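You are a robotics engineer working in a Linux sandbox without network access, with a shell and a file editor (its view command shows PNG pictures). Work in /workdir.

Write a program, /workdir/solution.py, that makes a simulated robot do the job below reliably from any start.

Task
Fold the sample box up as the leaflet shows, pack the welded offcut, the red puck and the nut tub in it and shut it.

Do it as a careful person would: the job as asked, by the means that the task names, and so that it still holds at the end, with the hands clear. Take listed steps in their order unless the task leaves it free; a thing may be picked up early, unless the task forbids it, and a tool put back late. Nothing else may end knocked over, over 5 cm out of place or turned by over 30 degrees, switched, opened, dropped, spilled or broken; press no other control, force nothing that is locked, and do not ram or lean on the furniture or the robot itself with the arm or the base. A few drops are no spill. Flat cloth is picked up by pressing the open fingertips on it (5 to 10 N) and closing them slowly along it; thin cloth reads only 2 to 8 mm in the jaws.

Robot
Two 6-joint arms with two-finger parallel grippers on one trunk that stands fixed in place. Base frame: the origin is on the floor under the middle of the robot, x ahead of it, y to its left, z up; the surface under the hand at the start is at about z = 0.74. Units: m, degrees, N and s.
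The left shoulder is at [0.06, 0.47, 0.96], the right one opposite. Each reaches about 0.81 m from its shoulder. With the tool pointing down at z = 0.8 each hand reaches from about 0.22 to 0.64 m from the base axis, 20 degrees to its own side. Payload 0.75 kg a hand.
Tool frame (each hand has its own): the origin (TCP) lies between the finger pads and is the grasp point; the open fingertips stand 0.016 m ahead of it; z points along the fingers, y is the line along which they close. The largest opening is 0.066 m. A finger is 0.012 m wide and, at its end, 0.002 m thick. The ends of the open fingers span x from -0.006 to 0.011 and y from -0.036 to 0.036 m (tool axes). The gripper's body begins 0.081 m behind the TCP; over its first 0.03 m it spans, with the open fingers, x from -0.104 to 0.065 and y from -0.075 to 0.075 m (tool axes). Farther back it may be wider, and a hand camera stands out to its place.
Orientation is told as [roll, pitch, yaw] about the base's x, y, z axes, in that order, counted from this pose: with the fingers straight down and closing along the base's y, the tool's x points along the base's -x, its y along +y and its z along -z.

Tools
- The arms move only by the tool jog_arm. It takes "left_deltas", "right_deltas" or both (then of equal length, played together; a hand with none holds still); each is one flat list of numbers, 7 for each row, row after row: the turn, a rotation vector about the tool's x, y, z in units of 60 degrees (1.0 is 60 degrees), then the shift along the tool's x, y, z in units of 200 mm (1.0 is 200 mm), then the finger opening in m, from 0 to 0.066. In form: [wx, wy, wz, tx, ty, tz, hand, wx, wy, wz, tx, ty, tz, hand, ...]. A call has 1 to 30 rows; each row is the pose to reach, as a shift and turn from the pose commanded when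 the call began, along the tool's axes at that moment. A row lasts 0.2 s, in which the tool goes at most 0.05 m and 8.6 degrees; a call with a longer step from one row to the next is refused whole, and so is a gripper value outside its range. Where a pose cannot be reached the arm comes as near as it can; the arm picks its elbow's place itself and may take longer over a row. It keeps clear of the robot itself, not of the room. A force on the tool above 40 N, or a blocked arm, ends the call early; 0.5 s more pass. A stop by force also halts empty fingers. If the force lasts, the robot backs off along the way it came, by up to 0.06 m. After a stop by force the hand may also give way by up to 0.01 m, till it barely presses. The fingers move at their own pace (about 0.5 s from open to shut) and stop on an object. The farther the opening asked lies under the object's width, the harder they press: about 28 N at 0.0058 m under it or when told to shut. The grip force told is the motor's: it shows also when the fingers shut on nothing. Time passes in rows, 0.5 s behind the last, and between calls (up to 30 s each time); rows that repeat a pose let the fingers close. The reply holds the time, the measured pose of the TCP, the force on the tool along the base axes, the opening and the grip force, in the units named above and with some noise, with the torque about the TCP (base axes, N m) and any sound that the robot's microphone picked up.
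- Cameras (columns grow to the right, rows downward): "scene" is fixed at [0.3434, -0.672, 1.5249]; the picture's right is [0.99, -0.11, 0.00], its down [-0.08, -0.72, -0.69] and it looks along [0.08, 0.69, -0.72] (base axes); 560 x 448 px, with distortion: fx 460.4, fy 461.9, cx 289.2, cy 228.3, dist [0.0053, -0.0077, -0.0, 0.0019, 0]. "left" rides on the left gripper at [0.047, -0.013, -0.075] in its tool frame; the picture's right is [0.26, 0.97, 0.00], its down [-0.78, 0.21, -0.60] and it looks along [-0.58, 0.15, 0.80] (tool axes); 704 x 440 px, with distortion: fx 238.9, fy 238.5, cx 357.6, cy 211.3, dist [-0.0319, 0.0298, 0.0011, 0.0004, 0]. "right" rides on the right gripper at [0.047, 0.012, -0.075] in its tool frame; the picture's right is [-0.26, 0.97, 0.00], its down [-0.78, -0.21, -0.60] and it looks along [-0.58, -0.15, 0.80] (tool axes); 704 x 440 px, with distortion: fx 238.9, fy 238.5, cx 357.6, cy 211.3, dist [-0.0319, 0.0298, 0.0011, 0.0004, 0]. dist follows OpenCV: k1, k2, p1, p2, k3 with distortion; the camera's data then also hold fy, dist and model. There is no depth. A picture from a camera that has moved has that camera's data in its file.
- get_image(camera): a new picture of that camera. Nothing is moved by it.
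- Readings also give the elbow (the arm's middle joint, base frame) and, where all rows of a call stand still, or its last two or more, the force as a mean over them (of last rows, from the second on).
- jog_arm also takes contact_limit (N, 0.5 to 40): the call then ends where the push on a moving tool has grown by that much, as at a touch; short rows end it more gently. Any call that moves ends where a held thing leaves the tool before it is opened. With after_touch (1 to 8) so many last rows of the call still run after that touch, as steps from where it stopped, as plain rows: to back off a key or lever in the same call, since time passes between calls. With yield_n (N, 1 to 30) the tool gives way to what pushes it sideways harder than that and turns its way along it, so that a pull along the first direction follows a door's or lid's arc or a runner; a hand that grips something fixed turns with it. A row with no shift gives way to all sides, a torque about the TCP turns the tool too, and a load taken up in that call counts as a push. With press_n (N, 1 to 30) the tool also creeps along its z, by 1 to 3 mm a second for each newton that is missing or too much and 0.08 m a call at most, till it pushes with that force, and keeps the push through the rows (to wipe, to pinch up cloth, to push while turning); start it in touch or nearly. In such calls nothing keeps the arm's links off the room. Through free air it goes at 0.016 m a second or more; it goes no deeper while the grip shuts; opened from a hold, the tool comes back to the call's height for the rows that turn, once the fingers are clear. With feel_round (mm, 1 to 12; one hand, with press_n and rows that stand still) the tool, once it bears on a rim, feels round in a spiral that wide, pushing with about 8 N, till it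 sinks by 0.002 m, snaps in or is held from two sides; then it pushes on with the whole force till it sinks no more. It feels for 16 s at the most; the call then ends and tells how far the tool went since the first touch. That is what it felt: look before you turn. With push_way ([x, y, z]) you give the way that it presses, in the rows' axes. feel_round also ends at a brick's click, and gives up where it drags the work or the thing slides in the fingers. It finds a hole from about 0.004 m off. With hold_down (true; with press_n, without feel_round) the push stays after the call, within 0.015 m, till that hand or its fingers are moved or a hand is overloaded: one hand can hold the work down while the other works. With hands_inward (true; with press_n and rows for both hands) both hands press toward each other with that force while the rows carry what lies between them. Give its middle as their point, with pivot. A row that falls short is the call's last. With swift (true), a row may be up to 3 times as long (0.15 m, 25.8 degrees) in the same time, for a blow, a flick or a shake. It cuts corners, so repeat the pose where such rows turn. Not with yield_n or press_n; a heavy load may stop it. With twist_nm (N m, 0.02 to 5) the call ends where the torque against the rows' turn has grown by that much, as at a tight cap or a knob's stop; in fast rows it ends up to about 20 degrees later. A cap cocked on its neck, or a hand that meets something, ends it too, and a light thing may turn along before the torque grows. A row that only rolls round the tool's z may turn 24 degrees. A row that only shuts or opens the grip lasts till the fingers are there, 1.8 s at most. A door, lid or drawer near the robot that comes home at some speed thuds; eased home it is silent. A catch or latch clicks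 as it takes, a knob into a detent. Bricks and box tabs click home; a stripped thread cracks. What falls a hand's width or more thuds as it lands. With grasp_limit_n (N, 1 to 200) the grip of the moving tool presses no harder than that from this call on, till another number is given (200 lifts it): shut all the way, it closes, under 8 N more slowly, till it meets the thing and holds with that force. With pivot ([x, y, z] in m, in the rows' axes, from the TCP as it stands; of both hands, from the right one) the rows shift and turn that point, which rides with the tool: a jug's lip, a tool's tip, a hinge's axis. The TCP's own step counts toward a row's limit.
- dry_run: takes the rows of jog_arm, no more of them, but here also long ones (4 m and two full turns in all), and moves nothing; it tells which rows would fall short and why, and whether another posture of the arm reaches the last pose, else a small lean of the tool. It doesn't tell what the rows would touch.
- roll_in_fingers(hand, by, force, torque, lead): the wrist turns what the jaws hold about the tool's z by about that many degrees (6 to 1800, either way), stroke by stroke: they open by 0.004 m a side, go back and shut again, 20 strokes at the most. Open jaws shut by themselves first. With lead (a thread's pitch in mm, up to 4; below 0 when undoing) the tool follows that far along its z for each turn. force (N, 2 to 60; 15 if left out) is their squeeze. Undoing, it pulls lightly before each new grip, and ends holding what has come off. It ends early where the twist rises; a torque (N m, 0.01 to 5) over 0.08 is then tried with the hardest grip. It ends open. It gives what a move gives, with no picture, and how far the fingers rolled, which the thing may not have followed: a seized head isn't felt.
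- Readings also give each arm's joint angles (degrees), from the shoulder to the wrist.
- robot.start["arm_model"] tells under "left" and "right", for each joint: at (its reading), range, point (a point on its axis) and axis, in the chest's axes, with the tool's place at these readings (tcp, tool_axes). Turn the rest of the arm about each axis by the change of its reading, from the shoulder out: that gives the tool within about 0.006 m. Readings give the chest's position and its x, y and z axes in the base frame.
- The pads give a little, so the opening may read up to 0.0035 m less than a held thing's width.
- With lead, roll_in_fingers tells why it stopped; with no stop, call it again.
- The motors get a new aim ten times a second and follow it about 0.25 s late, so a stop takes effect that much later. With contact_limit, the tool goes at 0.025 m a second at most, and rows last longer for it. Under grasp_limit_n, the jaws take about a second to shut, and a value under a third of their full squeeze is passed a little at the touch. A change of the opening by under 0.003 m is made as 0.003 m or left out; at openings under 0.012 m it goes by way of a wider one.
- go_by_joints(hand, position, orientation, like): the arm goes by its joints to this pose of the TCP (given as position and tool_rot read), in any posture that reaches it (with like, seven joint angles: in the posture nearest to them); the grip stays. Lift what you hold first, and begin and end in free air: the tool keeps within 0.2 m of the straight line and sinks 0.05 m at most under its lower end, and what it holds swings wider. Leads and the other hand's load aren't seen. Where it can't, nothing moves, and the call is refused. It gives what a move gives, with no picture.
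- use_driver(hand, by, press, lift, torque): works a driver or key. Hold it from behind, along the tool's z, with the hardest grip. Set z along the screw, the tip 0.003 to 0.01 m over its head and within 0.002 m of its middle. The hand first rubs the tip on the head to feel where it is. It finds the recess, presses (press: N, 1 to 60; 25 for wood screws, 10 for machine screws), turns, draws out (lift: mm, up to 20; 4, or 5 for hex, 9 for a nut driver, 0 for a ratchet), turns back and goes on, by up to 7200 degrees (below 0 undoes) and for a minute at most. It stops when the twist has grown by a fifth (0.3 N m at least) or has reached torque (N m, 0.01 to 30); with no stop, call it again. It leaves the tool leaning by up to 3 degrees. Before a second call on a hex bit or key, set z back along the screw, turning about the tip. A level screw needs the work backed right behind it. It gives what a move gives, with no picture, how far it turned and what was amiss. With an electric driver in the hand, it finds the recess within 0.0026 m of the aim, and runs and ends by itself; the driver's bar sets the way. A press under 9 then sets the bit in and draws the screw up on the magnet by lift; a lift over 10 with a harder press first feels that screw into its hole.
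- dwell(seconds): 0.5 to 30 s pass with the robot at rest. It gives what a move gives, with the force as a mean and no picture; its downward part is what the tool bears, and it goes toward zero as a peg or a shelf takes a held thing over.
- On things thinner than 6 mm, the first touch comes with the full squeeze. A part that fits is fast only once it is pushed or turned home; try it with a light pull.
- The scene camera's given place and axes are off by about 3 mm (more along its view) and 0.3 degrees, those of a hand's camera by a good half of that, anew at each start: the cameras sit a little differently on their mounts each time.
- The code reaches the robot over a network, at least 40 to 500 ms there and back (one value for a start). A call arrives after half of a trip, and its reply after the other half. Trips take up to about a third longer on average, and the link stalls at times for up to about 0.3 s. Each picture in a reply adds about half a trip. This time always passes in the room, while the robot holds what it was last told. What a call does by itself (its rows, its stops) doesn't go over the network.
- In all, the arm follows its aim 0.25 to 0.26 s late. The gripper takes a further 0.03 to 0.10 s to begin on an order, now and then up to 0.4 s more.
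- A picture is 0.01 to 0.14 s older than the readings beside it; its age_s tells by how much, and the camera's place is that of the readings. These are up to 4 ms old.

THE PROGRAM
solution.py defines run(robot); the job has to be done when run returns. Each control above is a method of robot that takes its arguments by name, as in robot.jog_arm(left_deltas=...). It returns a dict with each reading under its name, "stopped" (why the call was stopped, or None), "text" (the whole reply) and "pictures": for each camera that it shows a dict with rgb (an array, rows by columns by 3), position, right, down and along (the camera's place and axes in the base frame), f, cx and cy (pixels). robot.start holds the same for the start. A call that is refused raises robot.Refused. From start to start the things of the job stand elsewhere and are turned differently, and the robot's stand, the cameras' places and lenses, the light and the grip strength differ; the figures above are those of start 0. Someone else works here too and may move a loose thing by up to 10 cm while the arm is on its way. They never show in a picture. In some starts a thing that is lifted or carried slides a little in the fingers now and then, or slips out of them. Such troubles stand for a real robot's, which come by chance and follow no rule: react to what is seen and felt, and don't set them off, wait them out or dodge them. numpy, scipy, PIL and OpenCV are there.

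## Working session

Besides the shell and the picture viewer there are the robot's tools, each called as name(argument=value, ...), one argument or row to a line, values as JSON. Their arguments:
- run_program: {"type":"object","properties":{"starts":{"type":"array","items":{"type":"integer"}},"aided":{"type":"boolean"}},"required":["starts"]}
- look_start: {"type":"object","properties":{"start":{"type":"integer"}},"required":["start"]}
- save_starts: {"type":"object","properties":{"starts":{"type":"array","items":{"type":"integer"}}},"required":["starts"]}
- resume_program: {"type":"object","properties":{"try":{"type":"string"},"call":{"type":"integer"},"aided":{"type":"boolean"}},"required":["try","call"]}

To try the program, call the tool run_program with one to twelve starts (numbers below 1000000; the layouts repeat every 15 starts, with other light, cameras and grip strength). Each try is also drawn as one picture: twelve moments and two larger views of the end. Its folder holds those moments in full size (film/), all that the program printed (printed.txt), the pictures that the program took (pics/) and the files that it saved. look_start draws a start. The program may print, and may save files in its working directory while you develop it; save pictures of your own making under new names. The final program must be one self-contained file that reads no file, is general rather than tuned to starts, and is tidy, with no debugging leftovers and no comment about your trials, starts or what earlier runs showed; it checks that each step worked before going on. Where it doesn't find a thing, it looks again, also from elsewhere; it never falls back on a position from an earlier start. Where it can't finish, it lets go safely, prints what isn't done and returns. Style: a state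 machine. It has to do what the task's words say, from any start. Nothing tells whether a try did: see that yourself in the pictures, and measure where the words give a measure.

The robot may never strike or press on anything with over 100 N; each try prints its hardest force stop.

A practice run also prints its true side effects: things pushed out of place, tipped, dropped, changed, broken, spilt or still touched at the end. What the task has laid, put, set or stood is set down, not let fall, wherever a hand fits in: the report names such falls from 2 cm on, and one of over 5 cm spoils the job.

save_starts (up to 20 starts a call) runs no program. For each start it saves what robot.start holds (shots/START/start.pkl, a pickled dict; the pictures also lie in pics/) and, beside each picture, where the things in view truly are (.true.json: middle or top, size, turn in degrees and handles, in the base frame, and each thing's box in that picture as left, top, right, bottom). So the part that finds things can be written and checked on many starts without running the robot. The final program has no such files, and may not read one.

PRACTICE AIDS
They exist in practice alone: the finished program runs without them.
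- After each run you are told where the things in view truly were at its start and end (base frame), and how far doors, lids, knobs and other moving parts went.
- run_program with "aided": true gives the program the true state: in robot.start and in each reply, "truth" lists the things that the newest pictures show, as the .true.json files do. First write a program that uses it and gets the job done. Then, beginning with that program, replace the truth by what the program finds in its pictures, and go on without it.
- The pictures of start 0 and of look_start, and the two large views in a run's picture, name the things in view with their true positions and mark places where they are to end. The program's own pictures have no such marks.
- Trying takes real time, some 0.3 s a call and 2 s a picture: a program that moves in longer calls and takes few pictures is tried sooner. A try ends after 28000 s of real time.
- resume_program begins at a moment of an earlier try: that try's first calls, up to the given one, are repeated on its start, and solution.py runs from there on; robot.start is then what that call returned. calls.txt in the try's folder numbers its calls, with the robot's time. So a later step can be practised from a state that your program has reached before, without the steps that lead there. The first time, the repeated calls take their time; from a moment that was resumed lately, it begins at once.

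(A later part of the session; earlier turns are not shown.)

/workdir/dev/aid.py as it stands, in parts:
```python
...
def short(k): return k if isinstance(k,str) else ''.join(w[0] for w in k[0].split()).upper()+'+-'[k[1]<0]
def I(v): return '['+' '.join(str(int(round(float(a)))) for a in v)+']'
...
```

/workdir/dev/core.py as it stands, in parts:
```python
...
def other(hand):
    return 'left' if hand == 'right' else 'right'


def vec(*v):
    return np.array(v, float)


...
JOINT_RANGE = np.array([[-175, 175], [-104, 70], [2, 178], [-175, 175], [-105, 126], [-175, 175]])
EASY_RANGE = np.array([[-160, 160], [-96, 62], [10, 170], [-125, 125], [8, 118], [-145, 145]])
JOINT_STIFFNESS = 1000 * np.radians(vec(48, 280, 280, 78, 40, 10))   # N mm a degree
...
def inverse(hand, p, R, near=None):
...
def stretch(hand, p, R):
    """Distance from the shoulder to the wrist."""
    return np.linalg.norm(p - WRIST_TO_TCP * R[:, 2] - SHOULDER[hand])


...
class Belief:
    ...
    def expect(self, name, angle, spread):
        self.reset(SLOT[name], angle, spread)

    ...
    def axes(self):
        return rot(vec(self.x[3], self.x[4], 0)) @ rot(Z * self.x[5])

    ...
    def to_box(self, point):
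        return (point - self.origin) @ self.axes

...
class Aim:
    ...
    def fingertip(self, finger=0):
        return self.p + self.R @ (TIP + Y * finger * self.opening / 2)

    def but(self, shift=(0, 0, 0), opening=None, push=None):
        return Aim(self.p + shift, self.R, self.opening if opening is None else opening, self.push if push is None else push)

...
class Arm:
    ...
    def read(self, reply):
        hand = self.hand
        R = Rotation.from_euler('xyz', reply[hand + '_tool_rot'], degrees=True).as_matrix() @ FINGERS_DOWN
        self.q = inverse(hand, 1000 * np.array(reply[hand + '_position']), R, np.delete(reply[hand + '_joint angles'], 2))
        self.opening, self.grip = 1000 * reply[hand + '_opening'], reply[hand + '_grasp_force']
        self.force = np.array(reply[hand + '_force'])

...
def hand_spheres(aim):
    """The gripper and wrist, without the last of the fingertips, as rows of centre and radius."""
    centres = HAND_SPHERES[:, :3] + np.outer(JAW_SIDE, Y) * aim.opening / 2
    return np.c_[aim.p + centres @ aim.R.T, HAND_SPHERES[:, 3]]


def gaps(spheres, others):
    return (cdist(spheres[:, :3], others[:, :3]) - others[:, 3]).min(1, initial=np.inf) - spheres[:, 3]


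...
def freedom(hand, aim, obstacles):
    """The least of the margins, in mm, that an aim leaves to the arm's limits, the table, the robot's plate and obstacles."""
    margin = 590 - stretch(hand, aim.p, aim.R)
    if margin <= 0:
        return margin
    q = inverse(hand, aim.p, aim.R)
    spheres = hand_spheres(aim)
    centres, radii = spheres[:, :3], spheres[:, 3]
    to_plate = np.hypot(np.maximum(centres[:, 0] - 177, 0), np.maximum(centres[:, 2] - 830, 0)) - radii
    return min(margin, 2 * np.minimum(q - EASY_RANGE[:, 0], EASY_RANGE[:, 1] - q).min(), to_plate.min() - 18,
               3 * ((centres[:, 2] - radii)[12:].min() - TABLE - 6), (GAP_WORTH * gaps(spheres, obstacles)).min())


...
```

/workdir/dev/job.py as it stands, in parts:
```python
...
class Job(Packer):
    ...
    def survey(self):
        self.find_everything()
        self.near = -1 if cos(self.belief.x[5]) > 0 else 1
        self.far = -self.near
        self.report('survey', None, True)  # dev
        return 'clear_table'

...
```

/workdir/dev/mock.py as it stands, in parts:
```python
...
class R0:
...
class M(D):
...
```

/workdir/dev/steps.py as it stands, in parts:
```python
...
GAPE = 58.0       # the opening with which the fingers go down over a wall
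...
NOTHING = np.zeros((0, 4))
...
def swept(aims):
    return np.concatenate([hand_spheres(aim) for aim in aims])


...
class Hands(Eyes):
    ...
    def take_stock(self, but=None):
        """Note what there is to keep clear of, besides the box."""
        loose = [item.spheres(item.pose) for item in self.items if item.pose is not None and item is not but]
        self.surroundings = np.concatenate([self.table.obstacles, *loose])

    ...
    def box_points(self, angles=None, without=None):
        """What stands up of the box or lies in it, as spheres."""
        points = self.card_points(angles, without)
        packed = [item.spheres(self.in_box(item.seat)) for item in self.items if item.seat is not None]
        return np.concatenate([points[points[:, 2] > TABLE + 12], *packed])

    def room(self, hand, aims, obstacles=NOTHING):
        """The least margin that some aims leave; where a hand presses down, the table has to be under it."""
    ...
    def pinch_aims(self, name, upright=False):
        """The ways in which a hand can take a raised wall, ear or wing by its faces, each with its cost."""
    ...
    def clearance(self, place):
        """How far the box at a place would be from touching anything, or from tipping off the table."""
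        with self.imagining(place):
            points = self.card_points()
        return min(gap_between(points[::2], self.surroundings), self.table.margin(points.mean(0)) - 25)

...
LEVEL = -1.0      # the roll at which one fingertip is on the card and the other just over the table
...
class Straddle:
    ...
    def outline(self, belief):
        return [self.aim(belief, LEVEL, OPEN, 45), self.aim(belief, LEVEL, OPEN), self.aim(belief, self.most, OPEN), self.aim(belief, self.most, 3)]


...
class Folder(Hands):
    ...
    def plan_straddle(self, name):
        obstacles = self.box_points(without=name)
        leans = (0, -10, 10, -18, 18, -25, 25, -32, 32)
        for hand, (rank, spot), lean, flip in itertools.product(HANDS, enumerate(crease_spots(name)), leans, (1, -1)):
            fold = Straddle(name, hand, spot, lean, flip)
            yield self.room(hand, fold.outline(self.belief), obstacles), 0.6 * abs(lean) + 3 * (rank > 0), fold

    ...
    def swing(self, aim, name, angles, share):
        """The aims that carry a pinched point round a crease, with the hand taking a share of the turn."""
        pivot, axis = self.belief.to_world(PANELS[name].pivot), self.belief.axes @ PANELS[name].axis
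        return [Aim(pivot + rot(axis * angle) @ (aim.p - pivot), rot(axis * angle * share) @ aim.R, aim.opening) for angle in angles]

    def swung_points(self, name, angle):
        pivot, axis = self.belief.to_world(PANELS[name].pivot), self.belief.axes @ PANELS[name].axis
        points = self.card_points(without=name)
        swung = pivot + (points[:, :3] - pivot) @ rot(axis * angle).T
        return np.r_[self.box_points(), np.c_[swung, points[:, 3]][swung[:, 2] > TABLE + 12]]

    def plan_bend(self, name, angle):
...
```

```bash
cd /workdir/dev; python3 - <<'E'
s=open('steps.py').read()
s=s.replace('''        return [self.aim(belief, LEVEL, OPEN, 45), self.aim(belief, LEVEL, OPEN), self.aim(belief, self.most, OPEN), self.aim(belief, self.most, 3)]''','''        return [self.aim(belief, LEVEL, OPEN, lift, 0) for lift in (0, 45)] + [self.aim(belief, self.most, opening) for opening in (OPEN, 3)]''')
open('steps.py','w').write(s)
E
cat > why.py <<'E'
from mock import *
def why(b,hand,aim,ob=NOTHING):
    q=inverse(hand,aim.p,aim.R); sp=hand_spheres(aim); c,r=sp[:,:3],sp[:,3]
    g=GAP_WORTH*gaps(sp,ob)
    m={'reach':590-stretch(hand,aim.p,aim.R),'plate':(np.hypot(np.maximum(c[:,0]-177,0),np.maximum(c[:,2]-830,0))-r).min()-18,'table':3*((c[:,2]-r)[12:].min()-TABLE-6),f'obst{g.argmin()}':g.min(),'surr':(GAP_WORTH*gaps(sp,b.surroundings)).min()}
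    for j,v in enumerate(2*np.minimum(q-EASY_RANGE[:,0],EASY_RANGE[:,1]-q)): m[f'q{j}({q[j]:.0f})']=v
    k=min(m,key=m.get); return m[k],k
def worst(b,hand,aims,ob=NOTHING):
    v,k=min(why(b,hand,a,ob) for a in aims); return f'{k}:{v:.0f}'
def mk(k,place=None,angles={}):
    M.k=k; M.loud=True; b=M(R0(k)); b.survey(); print()
    if place is not None: b.belief.x[PLACE]=place
    for n,a in angles.items(): b.belief.expect(n,a,1)
    return b
FE,BE,SN,SF,WN,WF,FF,BF=('front ear',-1),('back ear',-1),('side',-1),('side',1),('wing',-1),('wing',1),('front ear',1),('back ear',1)
E
python3 - <<'E'
from why import *
for k in (0,13,14,3,9,1):
    b=mk(k)
    for ear in (('front ear',b.near),('back ear',b.near),('front ear',b.far)):
        O=sorted(b.plan_straddle(ear),key=lambda o:-o[0])[:3]
        print('  ',short(ear),[(f.hand[0],f.lean,f.flip,worst(b,f.hand,f.outline(b.belief))) for r,c,f in O])
b=mk(3,(405,-45,28),{FE:70})
for name in (SF,WF):
    for r,c,(hand,aim,angles,share,pin) in sorted(b.plan_bend(name,52),key=lambda o:-o[0])[:3]:
        B=b.belief; print(round(r),I(aim.R[:,2]@B.axes*10),worst(b,hand,[aim.but(opening=GAPE)],b.box_points()),worst(b,hand,b.swing(aim,name,angles[4::4],share)),I(B.to_box(pin.fingertip())),I(pin.R[:,2]@B.axes*10),worst(b,other(hand),[pin,pin.but(Z*45)],b.swung_points(name,-52)),worst(b,other(hand),[pin,pin.but(Z*45)],swept(b.swing(aim.but(opening=GAPE),name,angles[::2],share))))
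E
grep -h ' bend ' ../runs/03[6-9]_start13/printed.txt | cut -c1-150
```

```text
0 edge [268, 279] leaf 730 
   FE+ [('l', 18, 1, 'q1(51):22'), ('l', 25, 1, 'q4(18):20'), ('l', 25, -1, 'q4(17):18')]
   BE+ [('l', -10, -1, 'q1(48):28'), ('l', -18, -1, 'q4(19):23'), ('l', -18, 1, 'q4(19):22')]
   FE- [('l', 18, 1, 'reach:-65'), ('l', 32, 1, 'q1(85):-46'), ('l', 10, -1, 'reach:-86')]
13 edge [285, 285] leaf 685 
   FE- [('l', -10, -1, 'q1(59):6'), ('l', -18, -1, 'q4(8):0'), ('l', 0, -1, 'q1(66):-8')]
   BE- [('l', 25, 1, 'q1(58):7'), ('l', 32, 1, 'plate:3'), ('l', 18, 1, 'q1(61):2')]
   FE+ [('r', 10, 1, 'reach:-139'), ('r', 10, -1, 'reach:-142'), ('r', 18, 1, 'reach:-152')]
14 edge [275, 272] leaf 615 
   FE- [('l', -10, -1, 'q1(61):2'), ('r', 0, -1, 'q1(83):-42'), ('l', -18, -1, 'plate:-2')]
   BE- [('l', 25, 1, 'q1(59):6'), ('l', 18, 1, 'q1(62):-0'), ('l', 18, -1, 'plate:-32')]
   FE+ [('r', 25, 1, 'reach:-114'), ('r', 32, 1, 'reach:-121'), ('r', -32, -1, 'q1(85):-46')]
3 edge [225, 225] leaf 570 
   FE- [('l', 0, -1, 'q1(62):0'), ('r', 0, -1, 'q1(83):-42'), ('r', 10, 1, 'q1(83):-42')]
   BE- [('l', 25, 1, 'plate:-21'), ('l', 10, 1, 'plate:-3'), ('l', -18, -1, 'q1(83):-43')]
   FE+ [('r', -32, 1, 'q1(85):-46'), ('r', -32, -1, 'q1(85):-46'), ('r', 25, 1, 'reach:-121')]
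9 edge [280, 283] leaf 315 
   FE+ [('l', 32, 1, 'q1(63):-1'), ('l', 0, -1, 'q1(71):-18'), ('l', 18, -1, 'q1(65):-6')]
   BE+ [('l', -18, 1, 'q4(11):6'), ('l', -25, 1, 'q1(59):5'), ('l', -32, 1, 'q1(60):4')]
   FE- [('l', 0, 1, 'reach:-84'), ('l', -18, 1, 'reach:-116'), ('l', -25, -1, 'reach:-124')]
1 edge [364, 221] leaf 420 
   FE- [('l', -18, 1, 'q1(58):8'), ('l', 10, -1, 'q1(59):7'), ('l', -25, 1, 'q1(60):5')]
   BE- [('l', 25, 1, 'q1(64):-3'), ('l', 32, 1, 'q1(64):-4'), ('l', 18, 1, 'q1(64):-4')]
   FE+ [('l', -32, -1, 'q5(-173):-56'), ('l', -32, 1, 'q1(63):-3'), ('l', -25, 1, 'q1(64):-3')]
3 edge [225, 225] leaf 570 
   bend ('side', 1) right [-102.   -55.7    9.1] [ 6.4  0.  -7.7] pin [91.  35.   5.5] [-0.9 -5.2 -8.5] 26.368819943055648
   bend ('wing', 1) right [-102.   -55.7    9.1] [ 6.4 -0.  -7.7] pin [ 86.5 160.    3. ] [  0.  -0. -10.] 29.856520783895277
   bend ('side', -1) right [ 84.  -35.    7.6] [ 0.   3.4 -9.4] pin [-91.  35.   5.] [ 2.7 -2.6 -9.3] 26.22068550383969
   bend ('wing', -1) right [ 84.  -35.    7.6] [ 0.   3.4 -9.4] pin [-86.5 160.    4. ] [ 1.7 -1.2 -9.8] 23.708935974877164
```

```bash
cd /workdir/dev; python3 - <<'E'
s=open('core.py').read()
s=s.replace("EASY_RANGE = np.array([[-160, 160], [-96, 62], [10, 170], [-125, 125], [8, 118], [-145, 145]])",
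"EASY_RANGE = np.array([[-160, 160], [-96, 66], [6, 170], [-125, 125], [8, 118], [-145, 145]])\nDEGREE_WORTH = vec(2, 1.5, 1.5, 2, 2, 2)                             # what a degree to a joint's limit counts in mm of room")
s=s.replace("2 * np.minimum(q - EASY_RANGE[:, 0], EASY_RANGE[:, 1] - q).min(), to_plate.min() - 18,","(DEGREE_WORTH * np.minimum(q - EASY_RANGE[:, 0], EASY_RANGE[:, 1] - q)).min(), to_plate.min() - 18,")
open('core.py','w').write(s)
E
sed -i 's/enumerate(2\*np.minimum/enumerate(DEGREE_WORTH*np.minimum/' why.py
python3 - <<'E'
from why import *
b=mk(13,(405,-45,28),{FE:70}); B=b.belief
b.items[1].pose[:2]=380,-260; b.take_stock()
print(b.clearance(vec(405,-45,28)))
for c,aim in b.pinch_aims(FE):
    w=b.room('right',[aim.but(opening=GAPE)],b.box_points())
    if w>10 and aim.R[:,2]@B.axes[:,0]>0.4: print(I(aim.R[:,2]@B.axes*10),round(w),worst(b,'right',b.swing(aim,SF,[-26,-52],1)),worst(b,'right',b.swing(aim,WF,[-26,-52],1)),end=' ; ')
for name in (SF,WF):
    for r,c,(hand,aim,angles,share,pin) in sorted(b.plan_bend(name,52),key=lambda o:-o[0])[:3]:
        B=b.belief; print(round(r),I(aim.R[:,2]@B.axes*10),worst(b,hand,[aim.but(opening=GAPE)],b.box_points()),worst(b,hand,b.swing(aim,name,angles[4::4],share)),I(B.to_box(pin.fingertip())),I(pin.R[:,2]@B.axes*10),worst(b,other(hand),[pin,pin.but(Z*45)],b.swung_points(name,-52)),worst(b,other(hand),[pin,pin.but(Z*45)],swept(b.swing(aim.but(opening=GAPE),name,angles[::2],share))))
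E
```

```text
13 edge [285, 285] leaf 685 
39.3346851646781
[5 0 -9] 11 reach:-9 reach:-7 ; 
```

```bash
cd /workdir; ls; ls dev; wc -l dev/core.py dev/sight.py dev/steps.py dev/lid.py dev/job.py
```

```text
dev
p.sh
pics
runs
shots
solution.py
start0
v
w.sh
__pycache__
aid.py
ba.py
ba2.py
ba_views.pkl
bot.py
cam.py
core.py
dry.py
fing.py
fing2.py
flat.py
head.py
job.py
kin.py
lg.py
lg2.py
lib.py
lid.py
m1.py
m2.py
m3.py
m4.py
m5.py
m6.py
mock.py
mont.py
roll.py
sight.py
steps.py
steps_old.py
steps_v2.py
t1.py
t2.py
t3.py
t4.py
tq.py
true_start_pose.npy
ts.py
why.py
   796 dev/core.py
   269 dev/sight.py
   599 dev/steps.py
   239 dev/lid.py
   262 dev/job.py
  2165 total
```

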